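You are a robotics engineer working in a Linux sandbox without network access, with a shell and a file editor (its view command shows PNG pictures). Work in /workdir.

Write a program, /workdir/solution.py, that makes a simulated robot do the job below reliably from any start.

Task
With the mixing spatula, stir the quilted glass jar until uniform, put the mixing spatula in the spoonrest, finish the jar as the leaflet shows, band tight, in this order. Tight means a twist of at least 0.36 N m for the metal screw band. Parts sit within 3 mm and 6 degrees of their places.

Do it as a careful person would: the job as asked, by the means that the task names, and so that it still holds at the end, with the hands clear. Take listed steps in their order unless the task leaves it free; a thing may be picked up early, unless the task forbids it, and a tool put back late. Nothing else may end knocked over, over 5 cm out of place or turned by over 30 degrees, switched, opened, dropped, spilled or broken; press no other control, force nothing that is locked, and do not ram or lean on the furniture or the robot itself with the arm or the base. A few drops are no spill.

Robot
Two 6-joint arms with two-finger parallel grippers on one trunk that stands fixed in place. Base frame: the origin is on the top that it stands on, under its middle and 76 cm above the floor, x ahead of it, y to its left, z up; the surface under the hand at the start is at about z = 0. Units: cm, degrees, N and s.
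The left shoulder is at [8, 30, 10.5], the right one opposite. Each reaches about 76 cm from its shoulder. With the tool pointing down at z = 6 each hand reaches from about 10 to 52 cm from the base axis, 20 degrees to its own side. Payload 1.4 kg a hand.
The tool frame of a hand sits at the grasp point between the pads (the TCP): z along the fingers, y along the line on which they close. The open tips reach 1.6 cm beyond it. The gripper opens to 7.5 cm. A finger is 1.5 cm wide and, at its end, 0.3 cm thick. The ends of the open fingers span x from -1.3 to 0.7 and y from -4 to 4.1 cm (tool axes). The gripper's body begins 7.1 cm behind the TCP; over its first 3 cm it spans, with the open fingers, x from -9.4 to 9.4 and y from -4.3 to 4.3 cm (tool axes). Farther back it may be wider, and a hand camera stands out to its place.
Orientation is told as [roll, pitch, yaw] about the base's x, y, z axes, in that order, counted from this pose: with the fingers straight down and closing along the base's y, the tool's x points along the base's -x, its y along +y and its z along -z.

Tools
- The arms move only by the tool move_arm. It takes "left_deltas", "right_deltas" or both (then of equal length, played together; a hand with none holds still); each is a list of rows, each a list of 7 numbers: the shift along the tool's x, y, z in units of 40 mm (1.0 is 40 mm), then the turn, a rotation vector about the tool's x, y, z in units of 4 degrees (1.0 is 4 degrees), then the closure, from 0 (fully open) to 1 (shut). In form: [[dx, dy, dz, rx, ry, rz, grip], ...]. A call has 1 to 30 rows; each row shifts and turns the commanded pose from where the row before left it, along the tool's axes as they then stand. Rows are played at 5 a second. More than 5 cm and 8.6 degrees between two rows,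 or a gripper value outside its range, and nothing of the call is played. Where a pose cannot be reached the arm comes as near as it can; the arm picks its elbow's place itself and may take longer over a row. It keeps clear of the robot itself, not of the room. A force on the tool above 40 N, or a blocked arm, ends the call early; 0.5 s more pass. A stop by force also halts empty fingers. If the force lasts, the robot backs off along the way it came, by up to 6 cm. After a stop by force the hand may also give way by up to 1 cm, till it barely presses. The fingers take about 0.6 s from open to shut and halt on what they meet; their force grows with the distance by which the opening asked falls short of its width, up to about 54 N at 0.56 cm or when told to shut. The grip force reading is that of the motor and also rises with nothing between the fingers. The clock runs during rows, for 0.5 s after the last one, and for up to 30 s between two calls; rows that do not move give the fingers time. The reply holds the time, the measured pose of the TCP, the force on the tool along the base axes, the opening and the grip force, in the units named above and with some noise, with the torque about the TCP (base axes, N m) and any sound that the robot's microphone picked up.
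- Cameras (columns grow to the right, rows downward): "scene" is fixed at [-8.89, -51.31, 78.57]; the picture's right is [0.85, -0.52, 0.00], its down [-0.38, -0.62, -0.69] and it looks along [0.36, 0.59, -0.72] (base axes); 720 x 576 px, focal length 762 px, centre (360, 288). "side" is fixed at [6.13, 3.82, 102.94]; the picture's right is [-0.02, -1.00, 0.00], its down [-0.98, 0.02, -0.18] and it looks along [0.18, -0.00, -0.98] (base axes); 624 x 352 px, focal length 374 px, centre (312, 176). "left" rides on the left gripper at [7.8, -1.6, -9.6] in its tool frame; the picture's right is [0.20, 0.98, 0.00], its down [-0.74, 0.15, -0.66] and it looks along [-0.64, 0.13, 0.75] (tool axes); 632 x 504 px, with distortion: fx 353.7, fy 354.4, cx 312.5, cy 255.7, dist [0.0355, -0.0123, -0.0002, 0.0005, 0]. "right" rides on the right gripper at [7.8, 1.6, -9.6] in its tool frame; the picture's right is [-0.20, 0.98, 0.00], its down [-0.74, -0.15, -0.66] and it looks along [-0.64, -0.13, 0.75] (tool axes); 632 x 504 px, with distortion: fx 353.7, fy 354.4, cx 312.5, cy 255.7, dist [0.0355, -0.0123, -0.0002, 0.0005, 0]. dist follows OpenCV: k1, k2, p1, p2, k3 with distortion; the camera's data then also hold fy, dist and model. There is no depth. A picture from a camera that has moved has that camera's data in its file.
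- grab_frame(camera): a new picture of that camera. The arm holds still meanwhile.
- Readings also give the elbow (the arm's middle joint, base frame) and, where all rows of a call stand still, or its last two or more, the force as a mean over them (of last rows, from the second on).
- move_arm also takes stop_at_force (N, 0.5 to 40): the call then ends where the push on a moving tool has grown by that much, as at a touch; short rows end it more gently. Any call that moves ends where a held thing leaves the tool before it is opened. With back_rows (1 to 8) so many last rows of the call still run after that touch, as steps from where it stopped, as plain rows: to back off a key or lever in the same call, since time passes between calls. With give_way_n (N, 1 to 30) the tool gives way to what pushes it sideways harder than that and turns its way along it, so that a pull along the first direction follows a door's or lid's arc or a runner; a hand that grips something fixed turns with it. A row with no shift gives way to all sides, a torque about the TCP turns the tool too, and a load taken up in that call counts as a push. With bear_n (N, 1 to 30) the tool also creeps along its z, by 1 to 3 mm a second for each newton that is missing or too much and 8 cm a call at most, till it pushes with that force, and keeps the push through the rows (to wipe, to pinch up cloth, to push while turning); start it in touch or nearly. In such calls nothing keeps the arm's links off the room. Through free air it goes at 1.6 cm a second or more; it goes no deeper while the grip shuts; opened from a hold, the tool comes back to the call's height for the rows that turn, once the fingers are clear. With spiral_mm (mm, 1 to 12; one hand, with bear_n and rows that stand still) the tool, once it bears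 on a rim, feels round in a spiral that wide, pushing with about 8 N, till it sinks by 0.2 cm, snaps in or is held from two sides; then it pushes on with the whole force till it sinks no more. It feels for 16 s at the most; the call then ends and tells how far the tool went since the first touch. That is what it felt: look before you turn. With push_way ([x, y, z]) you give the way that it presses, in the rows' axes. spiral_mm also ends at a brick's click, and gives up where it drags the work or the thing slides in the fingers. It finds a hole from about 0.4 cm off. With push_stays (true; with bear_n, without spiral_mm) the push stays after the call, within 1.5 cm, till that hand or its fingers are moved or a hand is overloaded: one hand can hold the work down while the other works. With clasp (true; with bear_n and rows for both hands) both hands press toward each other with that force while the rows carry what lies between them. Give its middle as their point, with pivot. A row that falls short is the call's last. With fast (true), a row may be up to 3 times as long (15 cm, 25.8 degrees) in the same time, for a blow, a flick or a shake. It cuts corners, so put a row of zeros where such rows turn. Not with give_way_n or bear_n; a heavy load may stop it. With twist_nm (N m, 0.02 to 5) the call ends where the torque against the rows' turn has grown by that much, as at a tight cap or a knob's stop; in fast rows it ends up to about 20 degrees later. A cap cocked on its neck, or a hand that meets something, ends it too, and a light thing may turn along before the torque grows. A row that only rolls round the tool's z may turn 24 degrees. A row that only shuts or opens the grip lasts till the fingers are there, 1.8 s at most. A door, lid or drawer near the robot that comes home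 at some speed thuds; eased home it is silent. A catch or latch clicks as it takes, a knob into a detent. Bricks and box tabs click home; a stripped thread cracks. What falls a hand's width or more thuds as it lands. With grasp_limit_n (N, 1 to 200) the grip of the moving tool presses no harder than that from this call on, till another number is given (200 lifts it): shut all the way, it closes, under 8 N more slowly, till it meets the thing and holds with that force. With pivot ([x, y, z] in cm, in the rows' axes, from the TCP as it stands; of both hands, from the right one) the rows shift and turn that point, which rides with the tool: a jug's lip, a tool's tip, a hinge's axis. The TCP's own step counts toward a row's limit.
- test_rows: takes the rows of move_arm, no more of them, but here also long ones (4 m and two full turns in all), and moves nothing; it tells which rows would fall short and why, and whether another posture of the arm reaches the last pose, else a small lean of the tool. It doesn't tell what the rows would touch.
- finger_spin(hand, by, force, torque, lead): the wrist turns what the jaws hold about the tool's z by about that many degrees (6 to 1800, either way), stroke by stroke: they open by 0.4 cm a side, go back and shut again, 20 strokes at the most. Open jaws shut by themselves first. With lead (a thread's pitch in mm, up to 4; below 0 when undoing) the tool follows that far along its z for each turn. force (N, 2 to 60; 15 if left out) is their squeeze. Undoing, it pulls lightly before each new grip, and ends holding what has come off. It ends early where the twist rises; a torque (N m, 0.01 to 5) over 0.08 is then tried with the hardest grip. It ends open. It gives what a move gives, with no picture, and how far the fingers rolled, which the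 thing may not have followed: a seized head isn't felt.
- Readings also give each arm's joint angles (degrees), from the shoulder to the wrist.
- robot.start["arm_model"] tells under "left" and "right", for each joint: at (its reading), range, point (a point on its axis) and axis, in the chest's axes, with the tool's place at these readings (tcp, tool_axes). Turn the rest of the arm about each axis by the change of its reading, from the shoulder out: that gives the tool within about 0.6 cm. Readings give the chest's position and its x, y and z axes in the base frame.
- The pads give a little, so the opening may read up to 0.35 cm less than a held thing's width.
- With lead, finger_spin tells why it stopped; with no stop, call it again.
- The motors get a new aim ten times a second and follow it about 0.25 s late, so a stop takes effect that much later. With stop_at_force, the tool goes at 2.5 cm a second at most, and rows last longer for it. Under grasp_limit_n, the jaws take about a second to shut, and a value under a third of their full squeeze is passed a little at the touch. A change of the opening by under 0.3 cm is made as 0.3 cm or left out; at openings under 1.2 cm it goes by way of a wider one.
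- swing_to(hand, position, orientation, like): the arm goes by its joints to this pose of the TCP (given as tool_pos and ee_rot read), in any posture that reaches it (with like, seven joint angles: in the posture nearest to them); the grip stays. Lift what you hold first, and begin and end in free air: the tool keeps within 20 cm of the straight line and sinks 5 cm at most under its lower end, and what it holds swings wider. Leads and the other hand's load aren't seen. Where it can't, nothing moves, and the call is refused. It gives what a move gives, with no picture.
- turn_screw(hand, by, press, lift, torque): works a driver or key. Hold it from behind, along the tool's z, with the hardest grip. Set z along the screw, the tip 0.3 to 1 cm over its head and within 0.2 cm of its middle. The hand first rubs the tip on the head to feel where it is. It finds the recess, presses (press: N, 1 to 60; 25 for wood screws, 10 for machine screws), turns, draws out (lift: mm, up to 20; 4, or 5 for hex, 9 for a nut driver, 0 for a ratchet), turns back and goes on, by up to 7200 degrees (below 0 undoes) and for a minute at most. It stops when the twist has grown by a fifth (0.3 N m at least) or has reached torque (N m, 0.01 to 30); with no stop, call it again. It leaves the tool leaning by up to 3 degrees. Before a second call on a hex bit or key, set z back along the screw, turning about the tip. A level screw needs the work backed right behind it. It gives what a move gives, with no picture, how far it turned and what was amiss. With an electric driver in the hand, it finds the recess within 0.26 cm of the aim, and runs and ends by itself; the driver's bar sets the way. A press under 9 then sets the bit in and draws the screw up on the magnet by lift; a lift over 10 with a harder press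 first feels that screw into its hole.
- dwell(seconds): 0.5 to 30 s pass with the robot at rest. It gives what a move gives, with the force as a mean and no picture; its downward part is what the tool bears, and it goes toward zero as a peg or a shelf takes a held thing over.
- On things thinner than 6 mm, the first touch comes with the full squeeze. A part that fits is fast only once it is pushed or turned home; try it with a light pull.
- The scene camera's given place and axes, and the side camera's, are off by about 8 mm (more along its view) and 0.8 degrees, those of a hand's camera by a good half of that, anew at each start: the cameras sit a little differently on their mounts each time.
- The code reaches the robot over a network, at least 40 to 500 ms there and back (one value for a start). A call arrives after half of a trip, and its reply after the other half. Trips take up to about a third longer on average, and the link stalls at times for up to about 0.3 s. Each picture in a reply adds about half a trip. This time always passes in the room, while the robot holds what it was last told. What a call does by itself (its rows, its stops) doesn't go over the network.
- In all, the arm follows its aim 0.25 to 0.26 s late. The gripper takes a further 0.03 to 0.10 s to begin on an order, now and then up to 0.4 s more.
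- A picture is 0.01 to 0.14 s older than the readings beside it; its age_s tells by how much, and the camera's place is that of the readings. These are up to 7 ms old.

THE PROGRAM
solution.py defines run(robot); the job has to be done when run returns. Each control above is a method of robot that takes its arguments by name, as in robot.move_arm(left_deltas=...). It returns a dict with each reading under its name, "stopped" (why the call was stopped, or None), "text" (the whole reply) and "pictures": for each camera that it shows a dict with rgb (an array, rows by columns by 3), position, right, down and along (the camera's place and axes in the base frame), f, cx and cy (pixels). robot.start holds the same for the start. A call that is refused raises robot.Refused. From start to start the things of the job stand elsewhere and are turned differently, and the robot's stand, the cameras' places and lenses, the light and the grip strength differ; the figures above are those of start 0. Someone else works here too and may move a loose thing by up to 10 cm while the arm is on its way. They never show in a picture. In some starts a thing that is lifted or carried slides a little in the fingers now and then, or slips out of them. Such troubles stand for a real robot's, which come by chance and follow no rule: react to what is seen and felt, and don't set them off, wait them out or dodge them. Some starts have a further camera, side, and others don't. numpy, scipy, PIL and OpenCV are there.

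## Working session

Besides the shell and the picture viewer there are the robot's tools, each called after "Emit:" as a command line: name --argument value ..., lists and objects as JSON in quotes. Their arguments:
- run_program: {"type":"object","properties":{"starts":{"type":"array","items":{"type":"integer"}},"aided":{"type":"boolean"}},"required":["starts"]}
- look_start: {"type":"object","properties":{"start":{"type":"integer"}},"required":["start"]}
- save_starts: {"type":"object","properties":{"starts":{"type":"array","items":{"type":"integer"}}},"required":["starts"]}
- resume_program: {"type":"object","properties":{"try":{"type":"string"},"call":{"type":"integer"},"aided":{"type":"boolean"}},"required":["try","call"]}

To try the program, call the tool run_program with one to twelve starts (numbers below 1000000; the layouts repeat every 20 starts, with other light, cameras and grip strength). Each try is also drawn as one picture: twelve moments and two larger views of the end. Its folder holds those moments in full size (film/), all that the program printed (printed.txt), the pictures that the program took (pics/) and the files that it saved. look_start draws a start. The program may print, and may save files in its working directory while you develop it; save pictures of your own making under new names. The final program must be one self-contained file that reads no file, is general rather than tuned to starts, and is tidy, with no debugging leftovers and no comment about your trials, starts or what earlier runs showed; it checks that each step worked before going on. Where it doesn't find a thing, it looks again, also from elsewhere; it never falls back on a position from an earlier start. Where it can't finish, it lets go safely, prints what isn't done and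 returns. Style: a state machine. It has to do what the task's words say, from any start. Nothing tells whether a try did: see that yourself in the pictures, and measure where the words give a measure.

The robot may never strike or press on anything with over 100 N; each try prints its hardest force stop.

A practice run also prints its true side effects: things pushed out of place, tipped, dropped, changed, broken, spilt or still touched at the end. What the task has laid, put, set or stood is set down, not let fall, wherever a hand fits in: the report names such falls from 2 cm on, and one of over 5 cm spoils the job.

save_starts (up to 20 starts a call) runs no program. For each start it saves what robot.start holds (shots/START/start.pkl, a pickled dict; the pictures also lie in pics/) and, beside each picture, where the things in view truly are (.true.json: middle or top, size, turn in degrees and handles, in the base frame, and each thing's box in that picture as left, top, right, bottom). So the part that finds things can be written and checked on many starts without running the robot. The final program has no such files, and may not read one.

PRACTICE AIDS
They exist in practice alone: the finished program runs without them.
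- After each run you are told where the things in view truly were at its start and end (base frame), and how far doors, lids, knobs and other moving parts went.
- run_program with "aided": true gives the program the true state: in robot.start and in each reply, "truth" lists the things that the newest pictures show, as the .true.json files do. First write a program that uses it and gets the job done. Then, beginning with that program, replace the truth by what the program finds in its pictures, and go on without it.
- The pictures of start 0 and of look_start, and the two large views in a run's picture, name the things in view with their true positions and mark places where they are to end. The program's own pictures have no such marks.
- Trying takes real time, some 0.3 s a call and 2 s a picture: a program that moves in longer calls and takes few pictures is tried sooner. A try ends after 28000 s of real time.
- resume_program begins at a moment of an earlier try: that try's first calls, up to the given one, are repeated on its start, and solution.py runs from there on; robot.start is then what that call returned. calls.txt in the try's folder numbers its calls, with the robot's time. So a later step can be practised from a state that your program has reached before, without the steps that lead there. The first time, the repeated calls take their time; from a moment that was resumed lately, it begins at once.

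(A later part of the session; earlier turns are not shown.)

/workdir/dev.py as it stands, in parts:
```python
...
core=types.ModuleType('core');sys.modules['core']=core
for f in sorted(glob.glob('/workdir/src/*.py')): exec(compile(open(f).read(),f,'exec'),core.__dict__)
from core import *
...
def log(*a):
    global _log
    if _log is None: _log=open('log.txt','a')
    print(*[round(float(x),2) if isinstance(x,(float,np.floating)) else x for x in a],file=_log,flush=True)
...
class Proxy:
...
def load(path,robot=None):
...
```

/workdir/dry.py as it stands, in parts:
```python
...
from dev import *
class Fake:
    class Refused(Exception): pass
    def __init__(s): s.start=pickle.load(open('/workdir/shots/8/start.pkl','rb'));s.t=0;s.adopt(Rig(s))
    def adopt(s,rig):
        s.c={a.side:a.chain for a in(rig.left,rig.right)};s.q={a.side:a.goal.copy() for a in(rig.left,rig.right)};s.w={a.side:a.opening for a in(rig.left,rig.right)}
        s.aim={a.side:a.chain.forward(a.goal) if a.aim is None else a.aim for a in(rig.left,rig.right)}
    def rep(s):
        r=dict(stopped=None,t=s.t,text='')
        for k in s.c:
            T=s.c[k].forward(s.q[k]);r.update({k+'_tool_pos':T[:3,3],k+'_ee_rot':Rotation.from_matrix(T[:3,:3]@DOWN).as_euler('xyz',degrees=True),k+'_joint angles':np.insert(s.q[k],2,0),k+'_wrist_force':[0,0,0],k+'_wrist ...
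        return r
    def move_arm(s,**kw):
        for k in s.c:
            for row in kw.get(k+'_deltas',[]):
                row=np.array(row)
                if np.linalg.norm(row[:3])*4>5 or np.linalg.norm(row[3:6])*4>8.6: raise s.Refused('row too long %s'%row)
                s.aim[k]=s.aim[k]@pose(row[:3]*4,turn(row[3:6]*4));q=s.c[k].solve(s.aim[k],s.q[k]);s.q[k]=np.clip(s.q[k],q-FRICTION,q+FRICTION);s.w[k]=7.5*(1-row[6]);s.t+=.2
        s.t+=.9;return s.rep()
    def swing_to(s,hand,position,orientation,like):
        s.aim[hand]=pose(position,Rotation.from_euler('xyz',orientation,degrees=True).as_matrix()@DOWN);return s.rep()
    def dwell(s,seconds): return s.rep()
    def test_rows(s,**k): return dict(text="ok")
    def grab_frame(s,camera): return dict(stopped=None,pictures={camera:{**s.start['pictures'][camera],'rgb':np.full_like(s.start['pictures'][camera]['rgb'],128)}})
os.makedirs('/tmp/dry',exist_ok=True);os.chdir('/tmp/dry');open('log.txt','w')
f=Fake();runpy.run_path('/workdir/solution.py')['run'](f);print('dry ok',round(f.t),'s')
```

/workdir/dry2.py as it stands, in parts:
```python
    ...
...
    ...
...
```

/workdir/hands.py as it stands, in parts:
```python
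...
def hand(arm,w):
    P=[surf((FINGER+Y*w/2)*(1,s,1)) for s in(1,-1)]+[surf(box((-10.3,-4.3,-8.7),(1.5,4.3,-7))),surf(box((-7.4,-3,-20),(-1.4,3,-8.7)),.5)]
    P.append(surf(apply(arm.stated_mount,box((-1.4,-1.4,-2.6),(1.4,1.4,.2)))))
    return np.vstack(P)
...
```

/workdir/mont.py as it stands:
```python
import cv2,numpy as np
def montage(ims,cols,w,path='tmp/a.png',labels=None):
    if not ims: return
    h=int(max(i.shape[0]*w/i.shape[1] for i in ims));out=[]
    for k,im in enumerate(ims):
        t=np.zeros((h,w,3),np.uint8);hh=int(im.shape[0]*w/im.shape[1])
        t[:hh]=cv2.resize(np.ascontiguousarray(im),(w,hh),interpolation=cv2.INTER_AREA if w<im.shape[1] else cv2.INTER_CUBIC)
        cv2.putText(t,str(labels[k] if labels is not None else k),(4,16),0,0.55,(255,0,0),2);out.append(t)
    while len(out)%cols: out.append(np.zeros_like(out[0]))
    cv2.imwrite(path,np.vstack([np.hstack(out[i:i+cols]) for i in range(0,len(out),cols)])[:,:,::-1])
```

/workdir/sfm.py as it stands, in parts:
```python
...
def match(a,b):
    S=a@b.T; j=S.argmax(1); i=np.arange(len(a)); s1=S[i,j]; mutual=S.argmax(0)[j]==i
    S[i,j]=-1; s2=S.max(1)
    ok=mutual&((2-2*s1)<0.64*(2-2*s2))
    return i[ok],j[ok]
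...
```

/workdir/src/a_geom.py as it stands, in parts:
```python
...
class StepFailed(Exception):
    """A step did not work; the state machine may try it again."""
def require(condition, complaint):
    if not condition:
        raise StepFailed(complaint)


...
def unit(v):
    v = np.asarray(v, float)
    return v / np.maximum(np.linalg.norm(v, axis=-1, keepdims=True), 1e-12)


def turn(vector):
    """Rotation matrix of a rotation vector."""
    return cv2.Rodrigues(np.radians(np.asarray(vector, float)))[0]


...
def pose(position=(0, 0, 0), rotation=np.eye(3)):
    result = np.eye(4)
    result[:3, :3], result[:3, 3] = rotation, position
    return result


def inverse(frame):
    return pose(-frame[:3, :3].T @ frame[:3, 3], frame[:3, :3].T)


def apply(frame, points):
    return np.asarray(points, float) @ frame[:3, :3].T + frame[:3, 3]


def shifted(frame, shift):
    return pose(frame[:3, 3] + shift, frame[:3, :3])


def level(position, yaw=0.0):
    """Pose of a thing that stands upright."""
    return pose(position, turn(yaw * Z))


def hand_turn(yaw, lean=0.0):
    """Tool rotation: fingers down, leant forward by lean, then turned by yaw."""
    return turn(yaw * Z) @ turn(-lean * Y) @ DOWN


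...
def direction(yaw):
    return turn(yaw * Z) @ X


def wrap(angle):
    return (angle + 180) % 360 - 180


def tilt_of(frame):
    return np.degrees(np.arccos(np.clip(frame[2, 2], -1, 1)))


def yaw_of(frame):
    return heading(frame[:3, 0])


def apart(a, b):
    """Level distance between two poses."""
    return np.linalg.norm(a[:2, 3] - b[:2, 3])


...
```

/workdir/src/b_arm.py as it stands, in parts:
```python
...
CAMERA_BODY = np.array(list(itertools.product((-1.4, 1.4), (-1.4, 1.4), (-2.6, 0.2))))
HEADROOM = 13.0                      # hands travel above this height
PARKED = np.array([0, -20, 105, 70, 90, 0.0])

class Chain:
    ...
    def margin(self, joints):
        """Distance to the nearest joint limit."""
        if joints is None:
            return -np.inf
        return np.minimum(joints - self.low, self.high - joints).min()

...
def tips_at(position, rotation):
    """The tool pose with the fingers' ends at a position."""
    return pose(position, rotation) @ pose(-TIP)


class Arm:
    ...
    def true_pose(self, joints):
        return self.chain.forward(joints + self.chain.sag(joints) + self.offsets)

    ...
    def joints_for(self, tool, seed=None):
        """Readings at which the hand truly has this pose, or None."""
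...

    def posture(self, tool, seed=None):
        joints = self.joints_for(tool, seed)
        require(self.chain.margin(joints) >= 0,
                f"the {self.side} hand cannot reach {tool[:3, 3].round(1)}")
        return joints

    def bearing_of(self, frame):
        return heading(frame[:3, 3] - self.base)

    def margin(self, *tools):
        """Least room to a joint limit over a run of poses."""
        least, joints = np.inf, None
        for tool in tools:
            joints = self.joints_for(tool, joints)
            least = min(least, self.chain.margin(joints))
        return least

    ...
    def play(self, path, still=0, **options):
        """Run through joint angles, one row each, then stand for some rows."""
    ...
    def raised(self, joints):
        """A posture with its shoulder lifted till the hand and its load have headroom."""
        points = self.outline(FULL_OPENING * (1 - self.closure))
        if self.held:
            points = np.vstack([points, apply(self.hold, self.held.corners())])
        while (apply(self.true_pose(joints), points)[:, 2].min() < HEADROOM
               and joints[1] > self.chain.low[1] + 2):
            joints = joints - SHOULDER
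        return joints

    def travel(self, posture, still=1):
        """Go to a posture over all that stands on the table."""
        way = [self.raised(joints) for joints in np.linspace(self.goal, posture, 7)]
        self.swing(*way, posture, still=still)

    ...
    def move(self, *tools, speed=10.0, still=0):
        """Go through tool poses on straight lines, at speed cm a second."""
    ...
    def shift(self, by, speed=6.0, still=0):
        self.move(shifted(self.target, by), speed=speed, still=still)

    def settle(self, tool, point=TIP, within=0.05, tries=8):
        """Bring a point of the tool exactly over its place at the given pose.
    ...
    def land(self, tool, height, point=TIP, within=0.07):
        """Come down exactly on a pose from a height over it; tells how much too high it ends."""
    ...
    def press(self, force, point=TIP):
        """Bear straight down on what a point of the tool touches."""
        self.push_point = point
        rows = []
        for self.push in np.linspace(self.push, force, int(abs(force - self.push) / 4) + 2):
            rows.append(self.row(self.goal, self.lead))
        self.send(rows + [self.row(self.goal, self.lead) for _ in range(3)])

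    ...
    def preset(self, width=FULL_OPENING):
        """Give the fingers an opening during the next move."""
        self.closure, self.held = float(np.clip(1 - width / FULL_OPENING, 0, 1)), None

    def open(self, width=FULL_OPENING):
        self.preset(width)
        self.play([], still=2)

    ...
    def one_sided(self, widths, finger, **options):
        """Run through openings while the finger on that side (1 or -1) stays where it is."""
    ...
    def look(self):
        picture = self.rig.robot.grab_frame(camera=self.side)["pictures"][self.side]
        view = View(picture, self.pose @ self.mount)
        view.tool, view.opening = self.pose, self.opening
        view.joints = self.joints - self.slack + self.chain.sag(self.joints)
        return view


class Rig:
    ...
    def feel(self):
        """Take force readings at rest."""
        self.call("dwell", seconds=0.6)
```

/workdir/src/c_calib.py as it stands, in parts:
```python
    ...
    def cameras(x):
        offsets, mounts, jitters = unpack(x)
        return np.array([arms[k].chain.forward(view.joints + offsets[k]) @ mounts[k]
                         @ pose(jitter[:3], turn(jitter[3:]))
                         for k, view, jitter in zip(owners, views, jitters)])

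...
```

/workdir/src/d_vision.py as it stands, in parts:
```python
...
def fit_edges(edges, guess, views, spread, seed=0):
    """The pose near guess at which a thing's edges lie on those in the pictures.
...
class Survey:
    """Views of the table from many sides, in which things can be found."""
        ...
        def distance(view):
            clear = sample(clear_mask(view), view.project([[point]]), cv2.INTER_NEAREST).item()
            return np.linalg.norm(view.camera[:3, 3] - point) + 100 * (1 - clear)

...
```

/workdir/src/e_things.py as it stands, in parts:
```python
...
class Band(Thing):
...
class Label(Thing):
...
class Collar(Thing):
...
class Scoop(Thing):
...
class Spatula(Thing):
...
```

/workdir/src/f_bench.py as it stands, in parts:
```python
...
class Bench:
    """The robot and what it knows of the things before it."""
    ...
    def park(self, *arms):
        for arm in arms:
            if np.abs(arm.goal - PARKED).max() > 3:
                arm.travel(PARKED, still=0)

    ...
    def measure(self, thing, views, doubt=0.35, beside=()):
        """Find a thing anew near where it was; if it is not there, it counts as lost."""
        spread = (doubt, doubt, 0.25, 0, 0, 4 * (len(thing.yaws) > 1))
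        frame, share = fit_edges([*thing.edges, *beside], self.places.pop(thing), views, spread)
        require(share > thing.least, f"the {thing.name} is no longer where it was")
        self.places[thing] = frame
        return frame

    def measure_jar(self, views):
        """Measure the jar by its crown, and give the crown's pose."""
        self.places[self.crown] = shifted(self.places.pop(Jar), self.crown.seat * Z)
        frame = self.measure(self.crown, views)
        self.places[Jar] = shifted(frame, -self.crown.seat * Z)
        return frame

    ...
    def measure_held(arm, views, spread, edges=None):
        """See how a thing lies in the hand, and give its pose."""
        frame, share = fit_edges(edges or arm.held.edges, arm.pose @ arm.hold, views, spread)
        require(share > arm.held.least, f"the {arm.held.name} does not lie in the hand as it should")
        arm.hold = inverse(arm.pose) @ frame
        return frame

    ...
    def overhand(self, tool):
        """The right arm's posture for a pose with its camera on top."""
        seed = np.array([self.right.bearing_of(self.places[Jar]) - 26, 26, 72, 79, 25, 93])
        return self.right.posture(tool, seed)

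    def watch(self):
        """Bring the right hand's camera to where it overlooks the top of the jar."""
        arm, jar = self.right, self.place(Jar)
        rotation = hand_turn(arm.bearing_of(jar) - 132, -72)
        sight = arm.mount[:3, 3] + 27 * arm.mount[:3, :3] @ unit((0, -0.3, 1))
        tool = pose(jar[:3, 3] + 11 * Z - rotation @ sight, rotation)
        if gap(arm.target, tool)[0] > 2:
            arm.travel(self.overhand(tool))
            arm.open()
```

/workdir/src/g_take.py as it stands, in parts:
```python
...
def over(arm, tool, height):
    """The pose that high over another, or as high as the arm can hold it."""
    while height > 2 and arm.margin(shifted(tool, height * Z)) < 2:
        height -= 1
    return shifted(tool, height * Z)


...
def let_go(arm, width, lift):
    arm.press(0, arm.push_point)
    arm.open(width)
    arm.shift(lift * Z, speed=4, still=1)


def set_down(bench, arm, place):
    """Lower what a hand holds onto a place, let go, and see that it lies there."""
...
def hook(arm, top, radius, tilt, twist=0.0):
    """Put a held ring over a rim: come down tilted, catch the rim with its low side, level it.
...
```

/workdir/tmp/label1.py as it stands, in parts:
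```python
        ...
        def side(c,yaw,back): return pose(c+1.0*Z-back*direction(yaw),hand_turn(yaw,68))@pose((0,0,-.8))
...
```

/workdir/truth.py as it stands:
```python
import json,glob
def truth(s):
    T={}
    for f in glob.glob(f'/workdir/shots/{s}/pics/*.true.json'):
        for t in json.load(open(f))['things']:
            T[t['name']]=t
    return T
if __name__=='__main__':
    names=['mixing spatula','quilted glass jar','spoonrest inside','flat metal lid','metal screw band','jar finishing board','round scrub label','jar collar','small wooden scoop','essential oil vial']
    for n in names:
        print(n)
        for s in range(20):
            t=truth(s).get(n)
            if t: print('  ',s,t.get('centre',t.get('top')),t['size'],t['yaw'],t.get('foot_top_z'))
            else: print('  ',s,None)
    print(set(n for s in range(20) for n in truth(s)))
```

```bash
cd /workdir && cat > src/i_close.py <<'EOF'
# ---------------------------------------------------------------- lid and band

TIGHT = 0.55                         # the 0.36 asked for, and what the readings may be off by


def come_to_jar(bench, yaw, asides, spread):
    """Carry the left hand's load beside the jar, and measure both from there."""
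    arm, jar = bench.left, bench.place(Jar)
    views = []
    for aside in asides:
        place = level(jar[:3, 3] + 13 * Z + aside, yaw)
        arm.travel(arm.posture(place @ arm.held.grasp))
        views.append(arm.look())
    crown = bench.measure_jar(views)
    bench.measure_held(arm, views[-1:], spread)
    return crown


def lay_lid(bench, thing):
    """Lay the lid on the jar's rim."""
    arm = bench.left
    bench.park(bench.right)
    yaw = arm.bearing_of(bench.place(Jar))
    asides = [8.5 * direction(yaw + angle) for angle in (130, -130)]
    jar = come_to_jar(bench, yaw, asides, (0.3, 0.1, 0.2, 0, 4, 0))
    place = level(jar[:3, 3] + Lid.seat * Z, yaw)
    arm.move(shifted(place, 2.5 * Z) @ inverse(arm.hold), speed=6)
    arm.land(shifted(place, 0.5 * Z) @ inverse(arm.hold), 1.2, arm.hold[:3, 3])
    bench.places[Lid] = place
    let_go(arm, FULL_OPENING, 2)
    require(apart(bench.measure(Lid, [arm.look()]), place) < 0.8, "the lid is not on the jar")
    bench.crown = Lid


def centre_lid(bench, thing):
    """Close the fingers lightly on lid and neck together, from two sides."""
    arm = bench.left
    for angle in (-10, 80):
        jar = bench.place(Jar)
        rotation = hand_turn(arm.bearing_of(jar) + angle)
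        arm.preset()
        arm.travel(arm.posture(tips_at(jar[:3, 3] + 12 * Z, rotation)))
        lid = bench.measure_jar([arm.look()])
        short = arm.land(tips_at(lid[:3, 3] - 1.25 * Z, rotation), 2)
        require(short < 0.6, "the fingers did not get down beside the lid")
        arm.shut(10)
        flush = abs(arm.opening - Lid.width) < 0.2
        let_go(arm, FULL_OPENING, 3)
        require(flush, "the lid does not lie flush with the neck")


def start_band(bench, thing):
    """Put the band over the lid and start it on its thread; the push keeps the jar still."""
    arm = bench.left
    bench.park(bench.right)
    yaw = arm.bearing_of(bench.place(Jar)) + 85
    lid = come_to_jar(bench, yaw, [8 * direction(yaw + 150)], (0.3, 0.1, 0.2, 0, 3, 0))
    depth = hook(arm, level(lid[:3, 3], yaw), 3.45, 15)
    require(depth > 0.35, "the band did not go over the lid")
    arm.press(15, arm.hold[:3, 3])
    start = np.r_[lid[:2, 3], (arm.pose @ arm.hold)[2, 3]]
    arm.move(*[level(start - Band.pitch * angle / 360 * Z, yaw - angle) @ inverse(arm.hold)
               for angle in (50, 100, 150)], speed=8, still=1)
    bench.crown = Band
    let_go(arm, FULL_OPENING, 3)


def band_grip(band, yaw, back=0.0):
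    """The left hand's pose on the band from the side."""
    return pose(band[:3, 3] + Z - back * direction(yaw), hand_turn(yaw, 68)) @ pose(-0.8 * Z)


def hold_jar(bench, yaw):
    """Take the jar's body in the right hand, which points along yaw."""
    def tool(back, up=0.0):
        place = bench.places[Jar][:3, 3] + (5.4 + up) * Z - (1.3 + back) * direction(yaw)
        return pose(place, hand_turn(yaw - 180, -48))

    arm = bench.right
    arm.preset()
    arm.travel(bench.overhand(tool(6, 7)))
    bench.measure_jar([arm.look()])
    arm.move(tool(4), speed=8)
    arm.move(tool(0), speed=4)
    arm.shut(54)
    require(abs(arm.opening - Jar.width) < 0.35, "the right hand missed the jar")


def twist_band(bench, band, yaw):
    """One stroke on the band, in shorter steps as it gets tight; gives the twist reached."""
    left, right = bench.arms
    left.move(band_grip(band, yaw, 3), speed=10)
    left.move(band_grip(band, yaw), speed=3)
    left.shut(54)
    require(abs(left.opening - Band.width) < 0.2, "the left hand missed the band")
    angle = twist = 0.0
    while angle < 65 and twist < TIGHT:
        angle += 13 if twist < 0.2 else 4
        left.move(band_grip(band, yaw - angle), speed=4, still=2)
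        twist = (left.torque[2] - right.torque[2]) / 2
    left.open()
    left.move(band_grip(band, yaw - angle, 3), speed=4)
    return twist


def tighten_band(bench, thing):
    """Hold the jar with one hand and turn the band with the other till it is tight."""
    left, right = bench.arms
    jar = bench.place(Jar)
    yaw = right.bearing_of(jar) + 63
    left.preset()
    left.travel(left.posture(shifted(band_grip(jar, yaw - 140, 6), (Band.seat + 6) * Z)))
    hold_jar(bench, yaw)
    band = bench.measure_jar([left.look()])
    for _ in range(12):
        twist = twist_band(bench, band, yaw - 140)
        if twist >= TIGHT:
            break
    left.shift(4 * Z - 3 * left.pose[:3, 2], speed=8)
    right.open()
    right.shift(-6 * direction(yaw), speed=4)
    require(twist >= TIGHT, "the band does not get tight")


EOF
cat > src/j_dress.py <<'EOF'
# ---------------------------------------------------------------- the label

def label_grip(frame, x, z, pitch, y=0.0, width=0.0):
    """The pose of a hand that closes on a label's faces, its lower fingertip at x, y, z."""
    rotation = turn(pitch * Y) @ hand_turn(5, 90) @ turn(90 * Z)
    return frame @ tips_at((x, y, z), rotation) @ pose(Y * width / 2)


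def hold_board(bench):
    """Press the board down with the right hand's fingertips, inside the collar."""
    def tool(height):
        return tips_at(bench.places[Collar][:3, 3] + height * Z, hand_turn(110, 40))

    arm = bench.right
    arm.preset(0)
    arm.travel(arm.posture(shifted(tool(6), -3 * Y)))
    bench.measure(Collar, [arm.look()])
    arm.move(tool(2.5), tool(0.3), speed=5)
    arm.dip(0.7)
    arm.press(18)


def take_label(bench, thing):
    """Pinch the label's free edge and peel it off its block."""
    left, right = bench.arms
    if left.held is Label:
        return
    bench.place(Collar)
    label = bench.places[Label] = pose(bench.place(Label)[:3, 3], bench.place(Board)[:3, :3])
    left.preset(3)
    left.travel(left.posture(label_grip(label, -4, 2.5, 50, width=3), np.array([0, 0, 130, -20, 90, 90])))
    hold_board(bench)
    label = bench.measure(Label, [left.look()])
    under = [(-3.2, 1), (-3.2, -1.05), (-1.55, -1.05), (-0.9, 0.35)]
    left.move(*[label_grip(label, x, z, 50, width=3) for x, z in under], speed=3, still=1)
    left.one_sided((2.5, 2, 1.5, 1, 0.5, 0, 0, 0), -1, grasp_limit_n=54)
    bench.label_aside = apply(inverse(label) @ left.pose, TIP)[1]
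    peel = [(-0.6, 0.8, 95), (1.4, 2.5, 95), (1.8, 3.6, 88)]
    left.move(*[label_grip(label, *step) for step in peel], speed=2, still=2)
    bench.rig.feel()
    if left.force[2] < -3:
        left.open(3)
        raise StepFailed("the label does not come off its block")
    left.move(label_grip(label, 1, 4.5, 80), label_grip(label, -0.5, 9, 45))
    left.held, left.hold = Label, inverse(left.pose) @ pose(apply(left.pose, TIP), label[:3, :3])
    bench.origins[Label] = label
    right.press(0)
    right.shift(4 * Z)


def stick_label(bench, thing):
    """Set the label's far edge on the lid, lay the rest down and press it on."""
    def far_edge():
        guess = (pose(apply(arm.pose, TIP), top[:3, :3] @ turn(12 * Y))
                 @ pose((1.4, -bench.label_aside, -0.15)))
        frame, share = fit_edges(Label.front, guess, [bench.right.look()], (0.25, 0.08, 0.08, 4, 8, 0))
        if share < 0.6:
            arm.held = None
            raise StepFailed("the label is not in the hand")
        return apply(frame, 2.4 * X)

    arm = bench.left
    bench.watch()
    band = bench.measure_jar([bench.right.look()])
    top = level(band[:3, 3] + (Label.seat - Band.seat) * Z, arm.bearing_of(band) + 17)
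    arm.travel(arm.posture(label_grip(top, -1.4, 2.5, 45, bench.label_aside), arm.goal), still=2)
    for height in (0.9, 0.5):
        edge = far_edge()
        point = apply(inverse(arm.pose), edge)
        tool = shifted(arm.pose, apply(top, (2.35, 0, height)) - edge)
        arm.move(tool, speed=2)
        arm.settle(tool, point)
    arm.dip(apply(arm.pose, TIP)[2] - top[2, 3] - 0.35)
    x, y, _ = apply(inverse(top) @ arm.pose, TIP)
    arm.held = None
    arm.move(label_grip(top, x + 0.3, 0.1, 90, y), speed=3, still=1)
    arm.dip(0.3)
    arm.press(5)
    arm.one_sided((0.4, 0.8, 0.8, 1.2, 1.6, 1.6, 1.6), 1)
    let_go(arm, 1.6, 1.5)


def smooth_label(bench, thing):
    """Dab the label down, and see that it lies in the middle of the lid."""
    arm, jar = bench.left, bench.place(Jar)
    top = level(jar[:3, 3] + Label.seat * Z, arm.bearing_of(jar) + 17)
    arm.preset(0)
    for x in (-1.7, 0.7):
        arm.move(label_grip(top, x, 1.2, 90), label_grip(top, x, 0.3, 90), speed=4)
        arm.dip(0.6)
        arm.press(6)
        let_go(arm, 0, 1.5)
    bench.park(arm)
    view = bench.right.look()
    band = bench.measure_jar([view])
    bench.places[Label] = shifted(band, (Label.seat - Band.seat) * Z)
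    require(apart(bench.measure(Label, [view], 0.2), band) < 0.35, "the label is off the middle")


# ---------------------------------------------------------------- collar, scoop and vial

def fit_collar(bench, thing):
    """Put the collar over the band, its ears to the left and the right."""
    arm = bench.left
    bench.watch()
    band = come_to_jar(bench, 0, [8 * direction(125)], (0.3, 0.3, 0.2, 4, 1, 5))
    depth = hook(arm, level(band[:3, 3] + Band.size[2] * Z, 90), 3.7, 10, -90)
    require(depth > 0.45, "the collar did not go over the band")
    bench.crown, bench.places[Jar] = Collar, level(bench.places[Jar][:3, 3])
    let_go(arm, Collar.room, 2.5)


def seat_collar(bench, thing):
    """Press the collar home with the open fingers."""
    arm, jar = bench.left, bench.place(Jar)
    tool = tips_at(jar[:3, 3] + (Collar.seat + 1.8) * Z, hand_turn(-80, 13))
    arm.preset(6.6)
    arm.travel(arm.posture(shifted(tool, 1.5 * Z)))
    collar = bench.measure_jar([arm.look()])
    arm.move(tips_at(collar[:3, 3] + 1.8 * Z, tool[:3, :3]), speed=4)
    arm.dip(0.6)
    arm.press(22)
    let_go(arm, 6.6, 2.5)
    collar = bench.measure_jar([arm.look()])
    require(abs(yaw_of(collar)) < 6, "the collar is askew")


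def stand_in_ear(bench, thing):
    """Stand the scoop or the vial in its ear of the collar, watched by both cameras."""
    def aim():
        own, other = arm.look(), bench.right.look()
        seen = apply(bench.measure_jar([other]), ear)
        hole = bench.measure_jar([own]) @ pose(ear)
        other.camera = shifted(other.camera, hole[:3, 3] - seen)
        other.tool = shifted(other.tool, hole[:3, 3] - seen)
        bench.measure_held(arm, [own, other], (0.2, 0.2, 0.15, 2, 4, 0), STEM + thing.edges[:1])
        return hole

    arm, ear = bench.left, np.array([0, thing.ear, Collar.size[2]])
    bench.watch()
    hole = shifted(bench.place(Jar), Collar.seat * Z) @ pose(ear)
    arm.travel(arm.posture(shifted(hole @ inverse(arm.hold), 1.2 * Z)), still=2)
    for _ in range(3):
        hole = aim()
        if apart(hole, arm.pose @ arm.hold) < 0.09 and tilt_of(arm.pose @ arm.hold) < 3:
            break
        tool = shifted(hole @ inverse(arm.hold), 0.5 * Z)
        arm.move(tool, speed=2)
        arm.settle(tool, arm.hold[:3, 3])
    arm.dip((arm.pose @ arm.hold)[2, 3] - hole[2, 3] + 0.7, arm.hold[:3, 3])
    require((arm.pose @ arm.hold)[2, 3] < hole[2, 3] - 0.35, f"the {thing.name} missed its hole")
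    arm.move(shifted(hole @ inverse(arm.hold), -thing.stem * Z), speed=2, still=1)
    let_go(arm, thing.room, 4.5)
    view = arm.look()
    bench.places[thing] = seat = bench.measure_jar([view]) @ pose(ear - thing.stem * Z)
    require(gap(bench.measure(thing, [view], 0.2), seat)[0] < 0.6, f"the {thing.name} is not home")


EOF
cat > src/k_machine.py <<'EOF'
# ---------------------------------------------------------------- the state machine

TRIES = 4

# state: (step, its thing, the state to go to if it fails); if it works, the next one follows.
STATES = {
    "survey the table": (lambda bench, thing: bench.survey(), None, "survey the table"),
    "take the spatula": (take, Spatula, "take the spatula"),
    "stir": (stir, Spatula, "take the spatula"),
    "lay the spatula in the spoonrest": (lay_spatula, Spatula, "take the spatula"),
    "take the lid": (take, Lid, "take the lid"),
    "lay the lid on": (lay_lid, Lid, "take the lid"),
    "centre the lid": (centre_lid, Lid, "centre the lid"),
    "take the band": (take, Band, "take the band"),
    "start the band": (start_band, Band, "take the band"),
    "tighten the band": (tighten_band, Band, "tighten the band"),
    "take the label": (take_label, Label, "take the label"),
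    "stick the label on": (stick_label, Label, "take the label"),
    "smooth the label": (smooth_label, Label, "smooth the label"),
    "take the collar": (take, Collar, "take the collar"),
    "fit the collar": (fit_collar, Collar, "take the collar"),
    "seat the collar": (seat_collar, Collar, "seat the collar"),
    "take the scoop": (take, Scoop, "take the scoop"),
    "stand the scoop in its ear": (stand_in_ear, Scoop, "take the scoop"),
    "take the vial": (take, Vial, "take the vial"),
    "stand the vial in its ear": (stand_in_ear, Vial, "take the vial"),
}
ORDER = [*STATES, "done"]


def attempt(action, *arguments):
    """Whether an action worked; if not, say why."""
    try:
        action(*arguments)
    except StepFailed as failure:
        print(f"  {failure}")
        return False
    return True


def put_back(bench, arm):
    """Set what a hand still holds down where it was taken."""
    place = bench.origins[arm.held]
    arm.travel(arm.posture(over(arm, place @ inverse(arm.hold), 5)))
    set_down(bench, arm, place)


def work(bench, state):
    """Run the states from one on; gives the state at which it ends."""
    failures = dict.fromkeys(STATES, 0)
    while state != "done":
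        step, thing, fallback = STATES[state]
        if attempt(step, bench, thing):
            state = ORDER[ORDER.index(state) + 1]
            continue
        for arm in bench.arms:
            attempt(back_away, arm)
        failures[state] += 1
        if failures[state] == TRIES:
            break
        state = fallback
    return state


def finish(bench, state):
    for arm in bench.arms:
        if arm.held:
            attempt(put_back, bench, arm)
        attempt(bench.park, arm)
    if state == "done":
        print("The jar is finished.")
    else:
        print("Not done:", "; ".join(ORDER[ORDER.index(state):-1]))


def run(robot):
    bench = Bench(robot)
    finish(bench, work(bench, ORDER[0]))
EOF
python3 -c "import dev"
```

```text
(no output)
```

```bash
cd /workdir && df -h . | tail -1; ls runs/045_start8/pics | head -4; cat > wrap.py <<'EOF'
"""instrumented run of the state machine"""
from meas import *
import copy
KEY={'jar':'quilted','lid':'flat metal','band':'screw band','label':'scrub label','collar':'collar','scoop':'scoop','vial':'vial','spatula':'spatula','spoonrest':'spoonrest','board':'board'}
def short(n): return next((k for k,v in KEY.items() if v in n),n)
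def go(robot,resume=None,until=None,scene=True,skip=(),edit=None):
    if resume:
        d=load(resume,robot);bench=d['bench'];R=bench.rig.robot;state=d['state']
    else: R=Proxy(robot);bench=Bench(R);state=ORDER[0]
    was={};fits=[];views={};cnt=[0]
    def moved(name=None,kw=None,rep=None):
        for n,t in R.truth.items():
            c=np.array(t.get('centre',t.get('top')));now=(c,t.get('tilt',0),t['yaw'])
            if n in was and np.linalg.norm(c-was[n][0])<.25 and abs(now[1]-was[n][1])<3 and abs(wrap(now[2]-was[n][2]))<4: continue
            if n in was: log('      ~',R.n,short(n),c,'y%d t%d'%(now[2],now[1]))
            was[n]=now
    moved();R.hook=moved
    look=Arm.look
    def look2(a):
        v=look(a);v.n=R.n;v.side=a.side;views[v.n]=v;return v
    Arm.look=look2
    fe=core.fit_edges
    def fe2(edges,guess,vs,spread,*a,**k):
        F,q=fe(edges,guess,vs,spread,*a,**k);fr=sys._getframe(1);th=fr.f_locals.get('thing') or getattr(fr.f_locals.get('arm'),'held',None)
        name=th.name if th else '?';t=R.T(KEY.get(name,'?'));c=t.get('centre',t.get('top'))
        fits.append(dict(name=name,by=fr.f_code.co_name,edges=edges,guess=guess,F=F,q=q,spread=spread,views=[v.n for v in vs],truth=t))
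        if fr.f_code.co_name!='find': log('   fit',len(fits)-1,name,fr.f_code.co_name[7:],[v.side[0]+str(v.n) for v in vs],F[:3,3],'y%.0f t%.0f q%.2f'%(yaw_of(F),tilt_of(F),q),'moved',F[:3,3]-guess[:3,3],'true',c)
        return F,q
    core.fit_edges=fe2
    fd=Survey.find
    def fd2(s,th,*a,**k):
        F=fd(s,th,*a,**k);t=R.T(KEY.get(th.name,'?'));log('   find',th.name,None if F is None else (F[:3,3],round(yaw_of(F))),'true',t.get('centre',t.get('top')),t['yaw']);return F
    Survey.find=fd2
    def traced(owner,name,fmt):
        f=getattr(owner,name)
        def g(*a,**k):
            r=f(*a,**k);log('  ',name,R.n,fmt(a,r));return r
        setattr(owner,name,g)
    traced(Arm,'shut',lambda a,r:(a[0].side,a[0].opening,a[0].force.round(1)))
    traced(Arm,'one_sided',lambda a,r:a[0].opening)
    traced(Arm,'land',lambda a,r:apply(a[0].pose,TIP)-apply(a[1],TIP))
    traced(Rig,'feel',lambda a,r:(a[0].left.force,a[0].right.force))
    traced(core,'hook',lambda a,r:round(r,2));traced(core,'twist_band',lambda a,r:r)
    if hasattr(core,'tint'): traced(core,'tint',lambda a,r:round(r,3))
    class End(Exception): pass
    def wrapstep(name,f):
        def g(b,th):
            if name==until: raise End
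            cnt[0]+=1;rig=b.rig;rig.robot=None;pickle.dump(dict(rig=rig,bench=b,n=R.n,truth=R.truth,state=name),open('c%d.pkl'%R.n,'wb'));rig.robot=R
            log('==',name,'call',R.n,'t',R.t,time.strftime('%T'))
            if name in skip: return
            try: return f(b,th)
            except StepFailed as e: log('!!',name,R.n,e);print('!',name,R.n,end='');raise
            finally:
                if scene and name!=ORDER[0] and not name.startswith('take'): R.grab_frame(camera='scene')
        return g
    for k,v in list(STATES.items()): STATES[k]=(wrapstep(k,v[0]),)+v[1:]
    try:
        if edit: state=edit(bench) or state
        core.finish(bench,core.work(bench,state))
    except End: print('until',R.n)
    finally:
        log('end call',R.n,'t',R.t,time.strftime('%T'),'support',[a.support for a in bench.arms])
        out={}
        for n,v in views.items(): w=copy.copy(v);w.rgb=w.grey=None;out[n]=w
        pickle.dump(dict(fits=fits,views=out),open('fits.pkl','wb'))
def fits_of(run):
    d=pickle.load(open(f'/workdir/runs/{run}/fits.pkl','rb'))
    files={s:sorted(f for f in glob.glob(f'/workdir/runs/{run}/pics/*_{s}.png') if not os.path.basename(f).startswith('000_')) for s in('left','right')}
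    for s in files:
        for v,f in zip([v for n,v in sorted(d['views'].items()) if v.side==s],files[s]): v.file=f
    class V(dict):
        def __getitem__(s,n):
            v=dict.__getitem__(s,n)
            if v.rgb is None: v.rgb=cv2.imread(v.file)[:,:,::-1].copy();v.grey=cv2.cvtColor(v.rgb,cv2.COLOR_RGB2GRAY)
            return v
    return d['fits'],V(d['views'])
EOF
cat > dry2.py <<'EOF'
"""oracle dry run: python dry2.py layout [thing dx dy]..."""
import sys
from dev import *
from truth import truth
from hands import hand,cKDTree
src=open('/workdir/dry.py').read();exec(src[src.index('class Fake'):src.index('os.makedirs')])
KEY={'jar':'quilted','lid':'flat metal','band':'screw band','label':'scrub label','collar':'collar','scoop':'scoop','vial':'vial','spatula':'spatula','spoonrest':'spoonrest','board':'board'}
ST=dict(STATES)
def dry(s,moves={},check=True,only=None):
    T=truth(s);f=Fake();b=Bench(f);cur=[None,None];worst={}
    def true(th):
        t=[v for k,v in T.items() if KEY[th.name] in k][0];c=np.array(t.get('centre',t.get('top')));m=moves.get(th.name,(0,0,0))
        return level(np.r_[c[:2]+m[:2],th.heights[0]],(t['yaw']+(0 if th in(Spatula,Spoonrest) else 90)+m[2])*(len(th.yaws)>1))
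    other=[(26,34.5,2.1,10.5),(33.5,41.5,1.7,8.2),(48.5,43.5,4.5,8),(0,0,3,80),(0,0,6,6),(35.5,-2.7,2.2,1.8),(51.5,-23,4.5,5)]
    def survey(s):
        s.park(*s.arms)
        for th in THINGS: s.places[th]=true(th)
        s.clutter=np.array([np.r_[x,y,0]+r*direction(a) for x,y,r,h in other for a in range(0,360,45)])
    Bench.survey=survey;core.fit_edges=lambda e,g,v,sp,*a,**k:(g,.9);core.tint=lambda *a:0.;core.TURNS=1;core.ROUNDS=(1,1)
    def shut(a,force):
        a.closure=1.;a.play([],still=1);a.opening=f.w[a.side]=Jar.width if(a.side=='right' and cur[1] is Band) else cur[1].width;f.lock[a.side]=a.opening
    Arm.shut=shut;f.lock={};f.rows=0;ma=f.move_arm;rp=f.rep;f.tq=0
    def rep():
        for k in list(f.lock):
            if f.w[k]>f.lock[k]: del f.lock[k]
            else: f.w[k]=f.lock[k]
        r=rp()
        if len(f.lock)==2: f.tq+=1
        r['left_wrist_torque']=[0,0,1.2*(f.tq>7)];return r
    f.rep=rep;H={}
    def note(k,d):
        if d<worst.get((cur[0],k),9): worst[cur[0],k]=d
    def move_arm(**kw):
        for k in('left','right'):
            for row in kw.get(k+'_deltas',[]):
                f.rep=lambda:None;ma(**{k+'_deltas':[row]});f.t-=.9;f.rep=rep
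                note('joint',f.c[k].margin(f.q[k])/2)
                if not check: continue
                W={}
                for a in b.arms:
                    w=round(max(f.w[a.side],f.lock.get(a.side,0)))
                    if(a.side,w)not in H: H[a.side,w]=hand(a,w)[::5]
                    W[a.side]=apply(a.true_pose(f.q[a.side]),H[a.side,w])
                a=getattr(b,k);P=W[k]
                if a.held is Spatula: P=np.vstack([P,apply(a.true_pose(f.q[k])@a.hold,np.linspace(-Spatula.tip,Spatula.tip,18))])
                if np.linalg.norm(W['left'].mean(0)-W['right'].mean(0))<35: note('hands',cKDTree(W['left' if k=='right' else 'right']).query(P,distance_upper_bound=3)[0].min()-.5)
                for x,y,r,h in other: note('o%d'%y,np.hypot(np.maximum(np.hypot(P[:,0]-x,P[:,1]-y)-r,0),np.maximum(P[:,2]-h,0)).min())
                for th,F in b.places.items():
                    if th is not cur[1] and th is not a.held and th not in(Board,Spoonrest) and(F[2,3]<8 or th in(Scoop,Vial)): note(th.name,th.distance(F,P).min())
                m=(P[:,1]>-12)&(P[:,1]<27)&(P[:,2]<27)
                if m.any(): note('leaf',((48.8+.58*P[m,2]-P[m,0])*.865).min())
        f.t+=.9;f.rows+=1;return rep()
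    f.move_arm=move_arm
    def ws(n,g):
        def h(b,th):
            cur[:]=n,th
            if only and not any(o in n for o in only+('survey',)): return
            try: return g(b,th)
            except StepFailed as e: print('!!',n,e);raise KeyboardInterrupt
        return h
    for k,v in ST.items(): STATES[k]=(ws(k,v[0]),)+v[1:]
    try: work(b,ORDER[0]);cur[0]='end';b.park(*b.arms)
    except KeyboardInterrupt: pass
    print(s,moves,'t',round(f.t),'calls',f.rows,'; '.join('%s/%s %.1f'%(k[0].replace(' the ',' ')[:14],k[1],v) for k,v in worst.items() if v<1 and not(k[1]=='jar' and not k[0].startswith('take'))),flush=True)
if __name__=='__main__':
    for s in sys.argv[1:]: dry(int(s))
EOF
time python3 dry2.py 8
```

```text
/dev/vda        252G  3.1G   79G   4% /
323_right.json
323_right.png
329_right.json
329_right.png
8 {} t 488 calls 184 lay lid on/joint 0.9; centre lid/joint 0.9; tighten band/hands -0.1; take label/spatula 0.0; take label/collar 0.0; stick label on/hands 0.5; smooth label/hands -0.4; take collar/vial 0.6
real	0m9.186s
user	0m9.249s
sys	0m0.083s
```

```bash
cd /workdir && python3 - <<'EOF'
p='dry2.py';s=open(p).read()
s=s.replace("""        if d<worst.get((cur[0],k),9): worst[cur[0],k]=d
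""","""        if d<worst.get((cur[0],k),9):
            worst[cur[0],k]=d;fr=sys._getframe()
            while '/src/' not in fr.f_code.co_filename or 'b_arm' in fr.f_code.co_filename: fr=fr.f_back
            where[cur[0],k]='@%s:%d'%(fr.f_code.co_name,fr.f_lineno)+(' %s %s %s %s'%(b.left.true_pose(f.q['left'])[:3,3].round(),f.q['left'].round(),b.right.true_pose(f.q['right'])[:3,3].round(),f.q['right'].round()) if verbose else '')
""").replace("only=None):","only=None,verbose=False):").replace("worst={}","worst={};where={}")
s=s.replace("""'; '.join('%s/%s %.1f'%(k[0].replace(' the ',' ')[:14],k[1],v)""","""('\\n' if verbose else '; ').join('%s/%s %.1f%s'%(k[0].replace(' the ',' ')[:14],k[1],v,where[k])""")
s=s.replace("    Arm.shut=shut;","    Arm.press=lambda a,*x:None;Arm.shut=shut;")
open(p,'w').write(s)
EOF
python3 -c "
from dry2 import *
dry(8,verbose=True)
for s in range(20): dry(s,check=False)
"
```

```text
8 {} t 446 calls 165 lay lid on/joint 0.9@let_go:40 [31.  5. 14.] [45. 29. 64. 86. 90. -0.] [ 29. -30.  20.] [ -0. -20. 105.  70.  90.   0.]
centre lid/joint 0.9@centre_lid:42 [31.  5. 15.] [45. 27. 64. 86. 90. -0.] [ 29. -30.  20.] [ -0. -20. 105.  70.  90.   0.]
tighten band/hands -0.1@twist_band:93 [30.  5. 10.] [ 59. -19. 150. -15. 123.  15.] [32.  4.  5.] [ 32.  31. 101.  42.  42.  97.]
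take label/collar 0.0@hold_board:18 [39. 31.  9.] [ 14. -15. 140.  17. 105. -78.] [42. 12.  4.] [ 42.  59.  38.  65.  53. -62.]
stick label on/hands 0.7@stick_label:77 [30.  6. 12.] [ 54.  22.  81.  79.  95. -64.] [35. -8. 18.] [ 10.  18. 106.  64.  18.  81.]
smooth label/hands -0.4@smooth_label:90 [32.  5. 11.] [ 53.  26.  75.  81.  95. -65.] [35. -8. 18.] [ 10.  18. 106.  64.  18.  81.]
take collar/vial 0.6@take:26 [42. 18.  3.] [ 15.  22.  99.  52.  69. -72.] [35. -8. 18.] [ 10.  18. 106.  64.  18.  81.]
0 {} t 449 calls 165 lay lid on/joint 0.9@let_go:40; centre lid/joint 0.9@centre_lid:42
1 {} t 446 calls 165 lay lid on/joint 0.9@let_go:40; centre lid/joint 0.9@centre_lid:42
2 {} t 448 calls 165 lay lid on/joint 0.9@lay_lid:27; centre lid/joint 0.9@centre_lid:42
3 {} t 448 calls 166 lay lid on/joint 0.9@lay_lid:27; centre lid/joint 0.9@centre_lid:42
4 {} t 447 calls 165 lay lid on/joint 0.9@lay_lid:27; centre lid/joint 0.9@centre_lid:42
5 {} t 448 calls 165 lay lid on/joint 0.9@let_go:40; centre lid/joint 0.9@centre_lid:42
6 {} t 446 calls 165 lay lid on/joint 0.9@lay_lid:27; centre lid/joint 0.9@centre_lid:42
7 {} t 447 calls 165 lay lid on/joint 0.9@let_go:40; centre lid/joint 0.9@centre_lid:42
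8 {} t 446 calls 165 lay lid on/joint 0.9@let_go:40; centre lid/joint 0.9@centre_lid:42
9 {} t 448 calls 165 lay lid on/joint 0.9@let_go:40; centre lid/joint 0.9@centre_lid:42
10 {} t 447 calls 165 lay lid on/joint 0.9@let_go:40; centre lid/joint 0.9@centre_lid:42
11 {} t 450 calls 166 lay lid on/joint 0.9@lay_lid:27; centre lid/joint 0.9@centre_lid:42
12 {} t 451 calls 166 lay lid on/joint 0.9@lay_lid:27; centre lid/joint 0.9@centre_lid:42
13 {} t 447 calls 165 lay lid on/joint 0.9@let_go:40; centre lid/joint 0.9@centre_lid:42
14 {} t 450 calls 166 stir/joint 0.7@stir:51; lay lid on/joint 1.0@let_go:40; centre lid/joint 1.0@centre_lid:42
15 {} t 446 calls 165 lay lid on/joint 0.9@lay_lid:27; centre lid/joint 0.9@centre_lid:42
16 {} t 449 calls 166 lay lid on/joint 0.9@let_go:40; centre lid/joint 0.9@centre_lid:42
17 {} t 452 calls 167 stir/joint 0.7@stir:51; lay lid on/joint 0.9@let_go:40; centre lid/joint 0.9@centre_lid:42
18 {} t 447 calls 165 lay lid on/joint 0.9@let_go:40; centre lid/joint 0.9@centre_lid:42
19 {} t 448 calls 166 lay lid on/joint 0.9@lay_lid:27; centre lid/joint 0.9@centre_lid:42
```

```bash
cd /workdir && cat > ed.py <<'EOF'
import glob
def ed(old,new):
    hit=[f for f in glob.glob('/workdir/src/*.py') if old in open(f).read()]
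    assert len(hit)==1 and open(hit[0]).read().count(old)==1,(hit,old[:70])
    s=open(hit[0]).read();open(hit[0],'w').write(s.replace(old,new))
def redef(name,new):
    """replace a top-level def/class or a method by name"""
    import re
    for f in glob.glob('/workdir/src/*.py'):
        L=open(f).read().split('\n')
        for i,l in enumerate(L):
            m=re.match(r'( *)(def|class) %s\b'%name,l)
            if m:
                j=i+1
                while j<len(L) and (not L[j].strip() or len(L[j])-len(L[j].lstrip())>len(m[1])): j+=1
                if new:
                    while not L[j-1].strip(): j-=1
                open(f,'w').write('\n'.join(L[:i]+(new.strip('\n').split('\n') if new else [])+L[j:]));return
    raise KeyError(name)
EOF
python3 - <<'EOF'
from ed import *
redef('posture','''
    def posture(self, tool, seed=None):
        """Readings for a pose; where the wrist cannot bend so far, the hand leans a little."""
        axis = np.cross(direction(self.bearing_of(tool)), Z)
        for lean in np.arange(0, 15, 0.5):
            joints = self.joints_for(tips_at(apply(tool, TIP), turn(lean * axis) @ tool[:3, :3]), seed)
            if joints is not None and joints[3] < self.chain.high[3] - 1:
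                break
        require(self.chain.margin(joints) >= 0,
                f"the {self.side} hand cannot reach {tool[:3, 3].round(1)}")
        return joints
''')
ed('''        while (apply(self.true_pose(joints), points)[:, 2].min() < HEADROOM
               and joints[1] > self.chain.low[1] + 2):
            joints = joints - SHOULDER
''','''        for _ in range(40):
            tool = self.true_pose(joints)
            if apply(tool, points)[:, 2].min() > HEADROOM:
                break
            higher = self.joints_for(shifted(tool, 0.6 * Z), joints)
            joints = higher if self.chain.margin(higher) > 2 else joints - SHOULDER
''')
ed("HEADROOM = 13.0 ","HEADROOM = 12.0 ")
ed('''    yaw = arm.bearing_of(bench.place(Jar))
''','''    yaw = arm.bearing_of(bench.place(Jar)) + 45
''')
ed("for angle in (-10, 80):","for angle in (45, -45):")
ed("hand_turn(arm.bearing_of(jar) - 132, -72)","hand_turn(arm.bearing_of(jar) - 117, -72)")
ed("        arm.travel(arm.posture(tips_at(jar[:3, 3] + 12 * Z, rotation)))","        arm.travel(arm.posture(tips_at(jar[:3, 3] + 12.4 * Z, rotation)))")
EOF
python3 -c "
from dry2 import *
dry(8,verbose=True);dry(14,verbose=True,only=('spatula','stir'))
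b=Bench(Fake());b.places[Jar]=level([31.1,5.1,0]);band=level([31.1,5.1,8.9])
W=apply(pose(np.array([31.1,5.1,5.4])-1.3*direction(120),hand_turn(-60,-48)),hand(b.right,6.1));K=cKDTree(W)
for y in range(10,-111,-10):
    T=band_grip(band,y);P=apply(T,hand(b.left,7.5));d=K.query(P)[0];print(y,round(d.min(),1),P[d.argmin()].round(),b.left.joints_for(T).round(),b.left.joints_for(band_grip(band,y,3)).round())
"
```

```text
!! stick the label on the right hand cannot reach [37.8 -6.4 18.5]
8 {} t 281 calls 102 lay lid on/joint 0.8@come_to_jar:12 [26. -1. 14.] [53. 29. 64. 86. 90. 53.] [ 29. -30.  20.] [ -0. -20. 105.  70.  90.   0.]
tighten band/hands -0.1@twist_band:93 [30.  5. 10.] [ 59. -19. 150. -15. 123.  15.] [32.  4.  5.] [ 32.  31. 101.  42.  42.  97.]
take label/collar 0.0@hold_board:18 [39. 31.  9.] [ 14. -15. 140.  17. 105. -78.] [42. 12.  4.] [ 42.  59.  38.  65.  53. -62.]
14 {} t 94 calls 27 stir/o0 0.0@stir:51 [29. 30. 20.] [ -0. -20. 105.  70.  90.  -0.] [ 8. -5. 23.] [ 64. -11.  95.  86.  73.  82.]
10 0.1 [30. -0. 10.] [ 68.   2. 124.  27. 156.  61.] [ 74.   4. 121.  41. 158.  75.]
0 0.3 [30.  0.  9.] [ 67.  -6. 135.   6. 149.  41.] [ 73.  -8. 135.  16. 153.  51.]
-10 0.3 [30.  1.  9.] [ 64. -12. 143.  -7. 139.  27.] [ 70. -16. 145.  -0. 144.  33.]
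-20 0.5 [30.  1.  9.] [ 60. -17. 149. -14. 127.  17.] [ 65. -24. 152.  -9. 131.  21.]
-30 0.9 [29.  1.  9.] [ 55. -21. 152. -18. 113.  10.] [ 58. -29. 156. -13. 116.  11.]
-40 1.2 [29.  2.  9.] [ 48. -23. 154. -19.  97.   3.] [ 49. -33. 158. -14.  99.   4.]
-50 1.7 [28.  2.  9.] [ 41. -23. 154. -19.  82.  -3.] [ 40. -33. 158. -14.  80.  -4.]
-60 2.1 [35.  7.  9.] [ 35. -21. 152. -18.  67. -10.] [ 31. -29. 156. -13.  63. -12.]
-70 1.7 [35.  6.  9.] [ 29. -17. 148. -14.  53. -18.] [ 24. -23. 151.  -9.  48. -21.]
-80 1.2 [35.  5.  9.] [ 25. -12. 143.  -6.  41. -28.] [ 19. -16. 144.   0.  36. -34.]
-90 0.9 [35.  5.  9.] [ 22.  -6. 135.   7.  31. -42.] [ 16.  -7. 134.  17.  27. -52.]
-100 0.5 [35.  4.  9.] [ 21.   2. 124.  28.  24. -63.] [ 15.   4. 120.  42.  22. -76.]
-110 0.3 [35.  4.  9.] [ 21.  13. 109.  56.  22. -89.] [  15.   17.  105.   70.   22. -103.]
```

```bash
cd /workdir && python3 - <<'EOF'
from ed import *
ed('''            if apply(tool, points)[:, 2].min() > HEADROOM:
                break
            higher = self.joints_for(shifted(tool, 0.6 * Z), joints)
            joints = higher if self.chain.margin(higher) > 2 else joints - SHOULDER
''','''            x, y, z = apply(tool, points).T
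            low, close = z.min() < HEADROOM, np.hypot(x, y).min() < MAST_ROOM
            if not (low or close):
                break
            moved = self.joints_for(shifted(tool, 0.6 * (Z if low else X)), joints)
            joints = moved if self.chain.margin(moved) > 2 else joints - SHOULDER * low
''')
ed('''"""A posture with its shoulder lifted till the hand and its load have headroom."""''','''"""A posture nearby in which the hand and its load are clear of all that stands."""''')
ed("PARKED = ","MAST_ROOM = 7.0                      # and this far from the robot's own mast\nPARKED = ")
ed("band_grip(jar, yaw - 140, 6)","band_grip(jar, yaw - 146, 6)");ed("twist_band(bench, band, yaw - 140)","twist_band(bench, band, yaw - 146)")
EOF
python3 -c "
from dry2 import *
b=Bench(Fake());jar=b.places[Jar]=level([31.1,5.1,0]);top=level([31.1,5.1,10.3],-30);arm=b.right
K=cKDTree(np.vstack([apply(label_grip(top,x,z,p),hand(b.left,0)) for x,z,p in((-1.4,2.5,45),(-1.2,.2,65),(-1,0,90),(.7,0,90),(.7,1.5,90))]+[apply(level([31.1,.3,z])@Scoop.grasp,hand(b.left,3.4)) for z in(6.6,12)]))
for az in(-55,-60,-65,-70):
  for lean in(55,60,65,70):
    o=[]
    for dist in(24,28,32):
      rotation=hand_turn(az,-lean);sight=arm.mount[:3,3]+dist*arm.mount[:3,:3]@unit((0,-.3,1));T=pose(jar[:3,3]+11*Z-rotation@sight,rotation)
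      q=arm.joints_for(T,np.array([31,26,72,79,25,93.]));o.append('%d: %s c%.1f'%(dist,q[3:].round(),K.query(apply(T,hand(arm,7.5)))[0].min()))
    print(az,lean,*o)
for yaw in(0,-10,-20,-30):
  top=level([31.1,5.1,10.3],yaw);print(yaw,[b.left.joints_for(label_grip(top,x,z,p),np.array([54,22,81,79,95,-64.])).round() for x,z,p in((-1.4,2.5,45),(-1,0,90))])
"
```

```text
Traceback (most recent call last):
  File "<string>", line 10, in <module>
    q=arm.joints_for(T,np.array([31,26,72,79,25,93.]));o.append('%d: %s c%.1f'%(dist,q[3:].round(),K.query(apply(T,hand(arm,7.5)))[0].min()))
                                                                                     ~^^^^
TypeError: 'NoneType' object is not subscriptable
```

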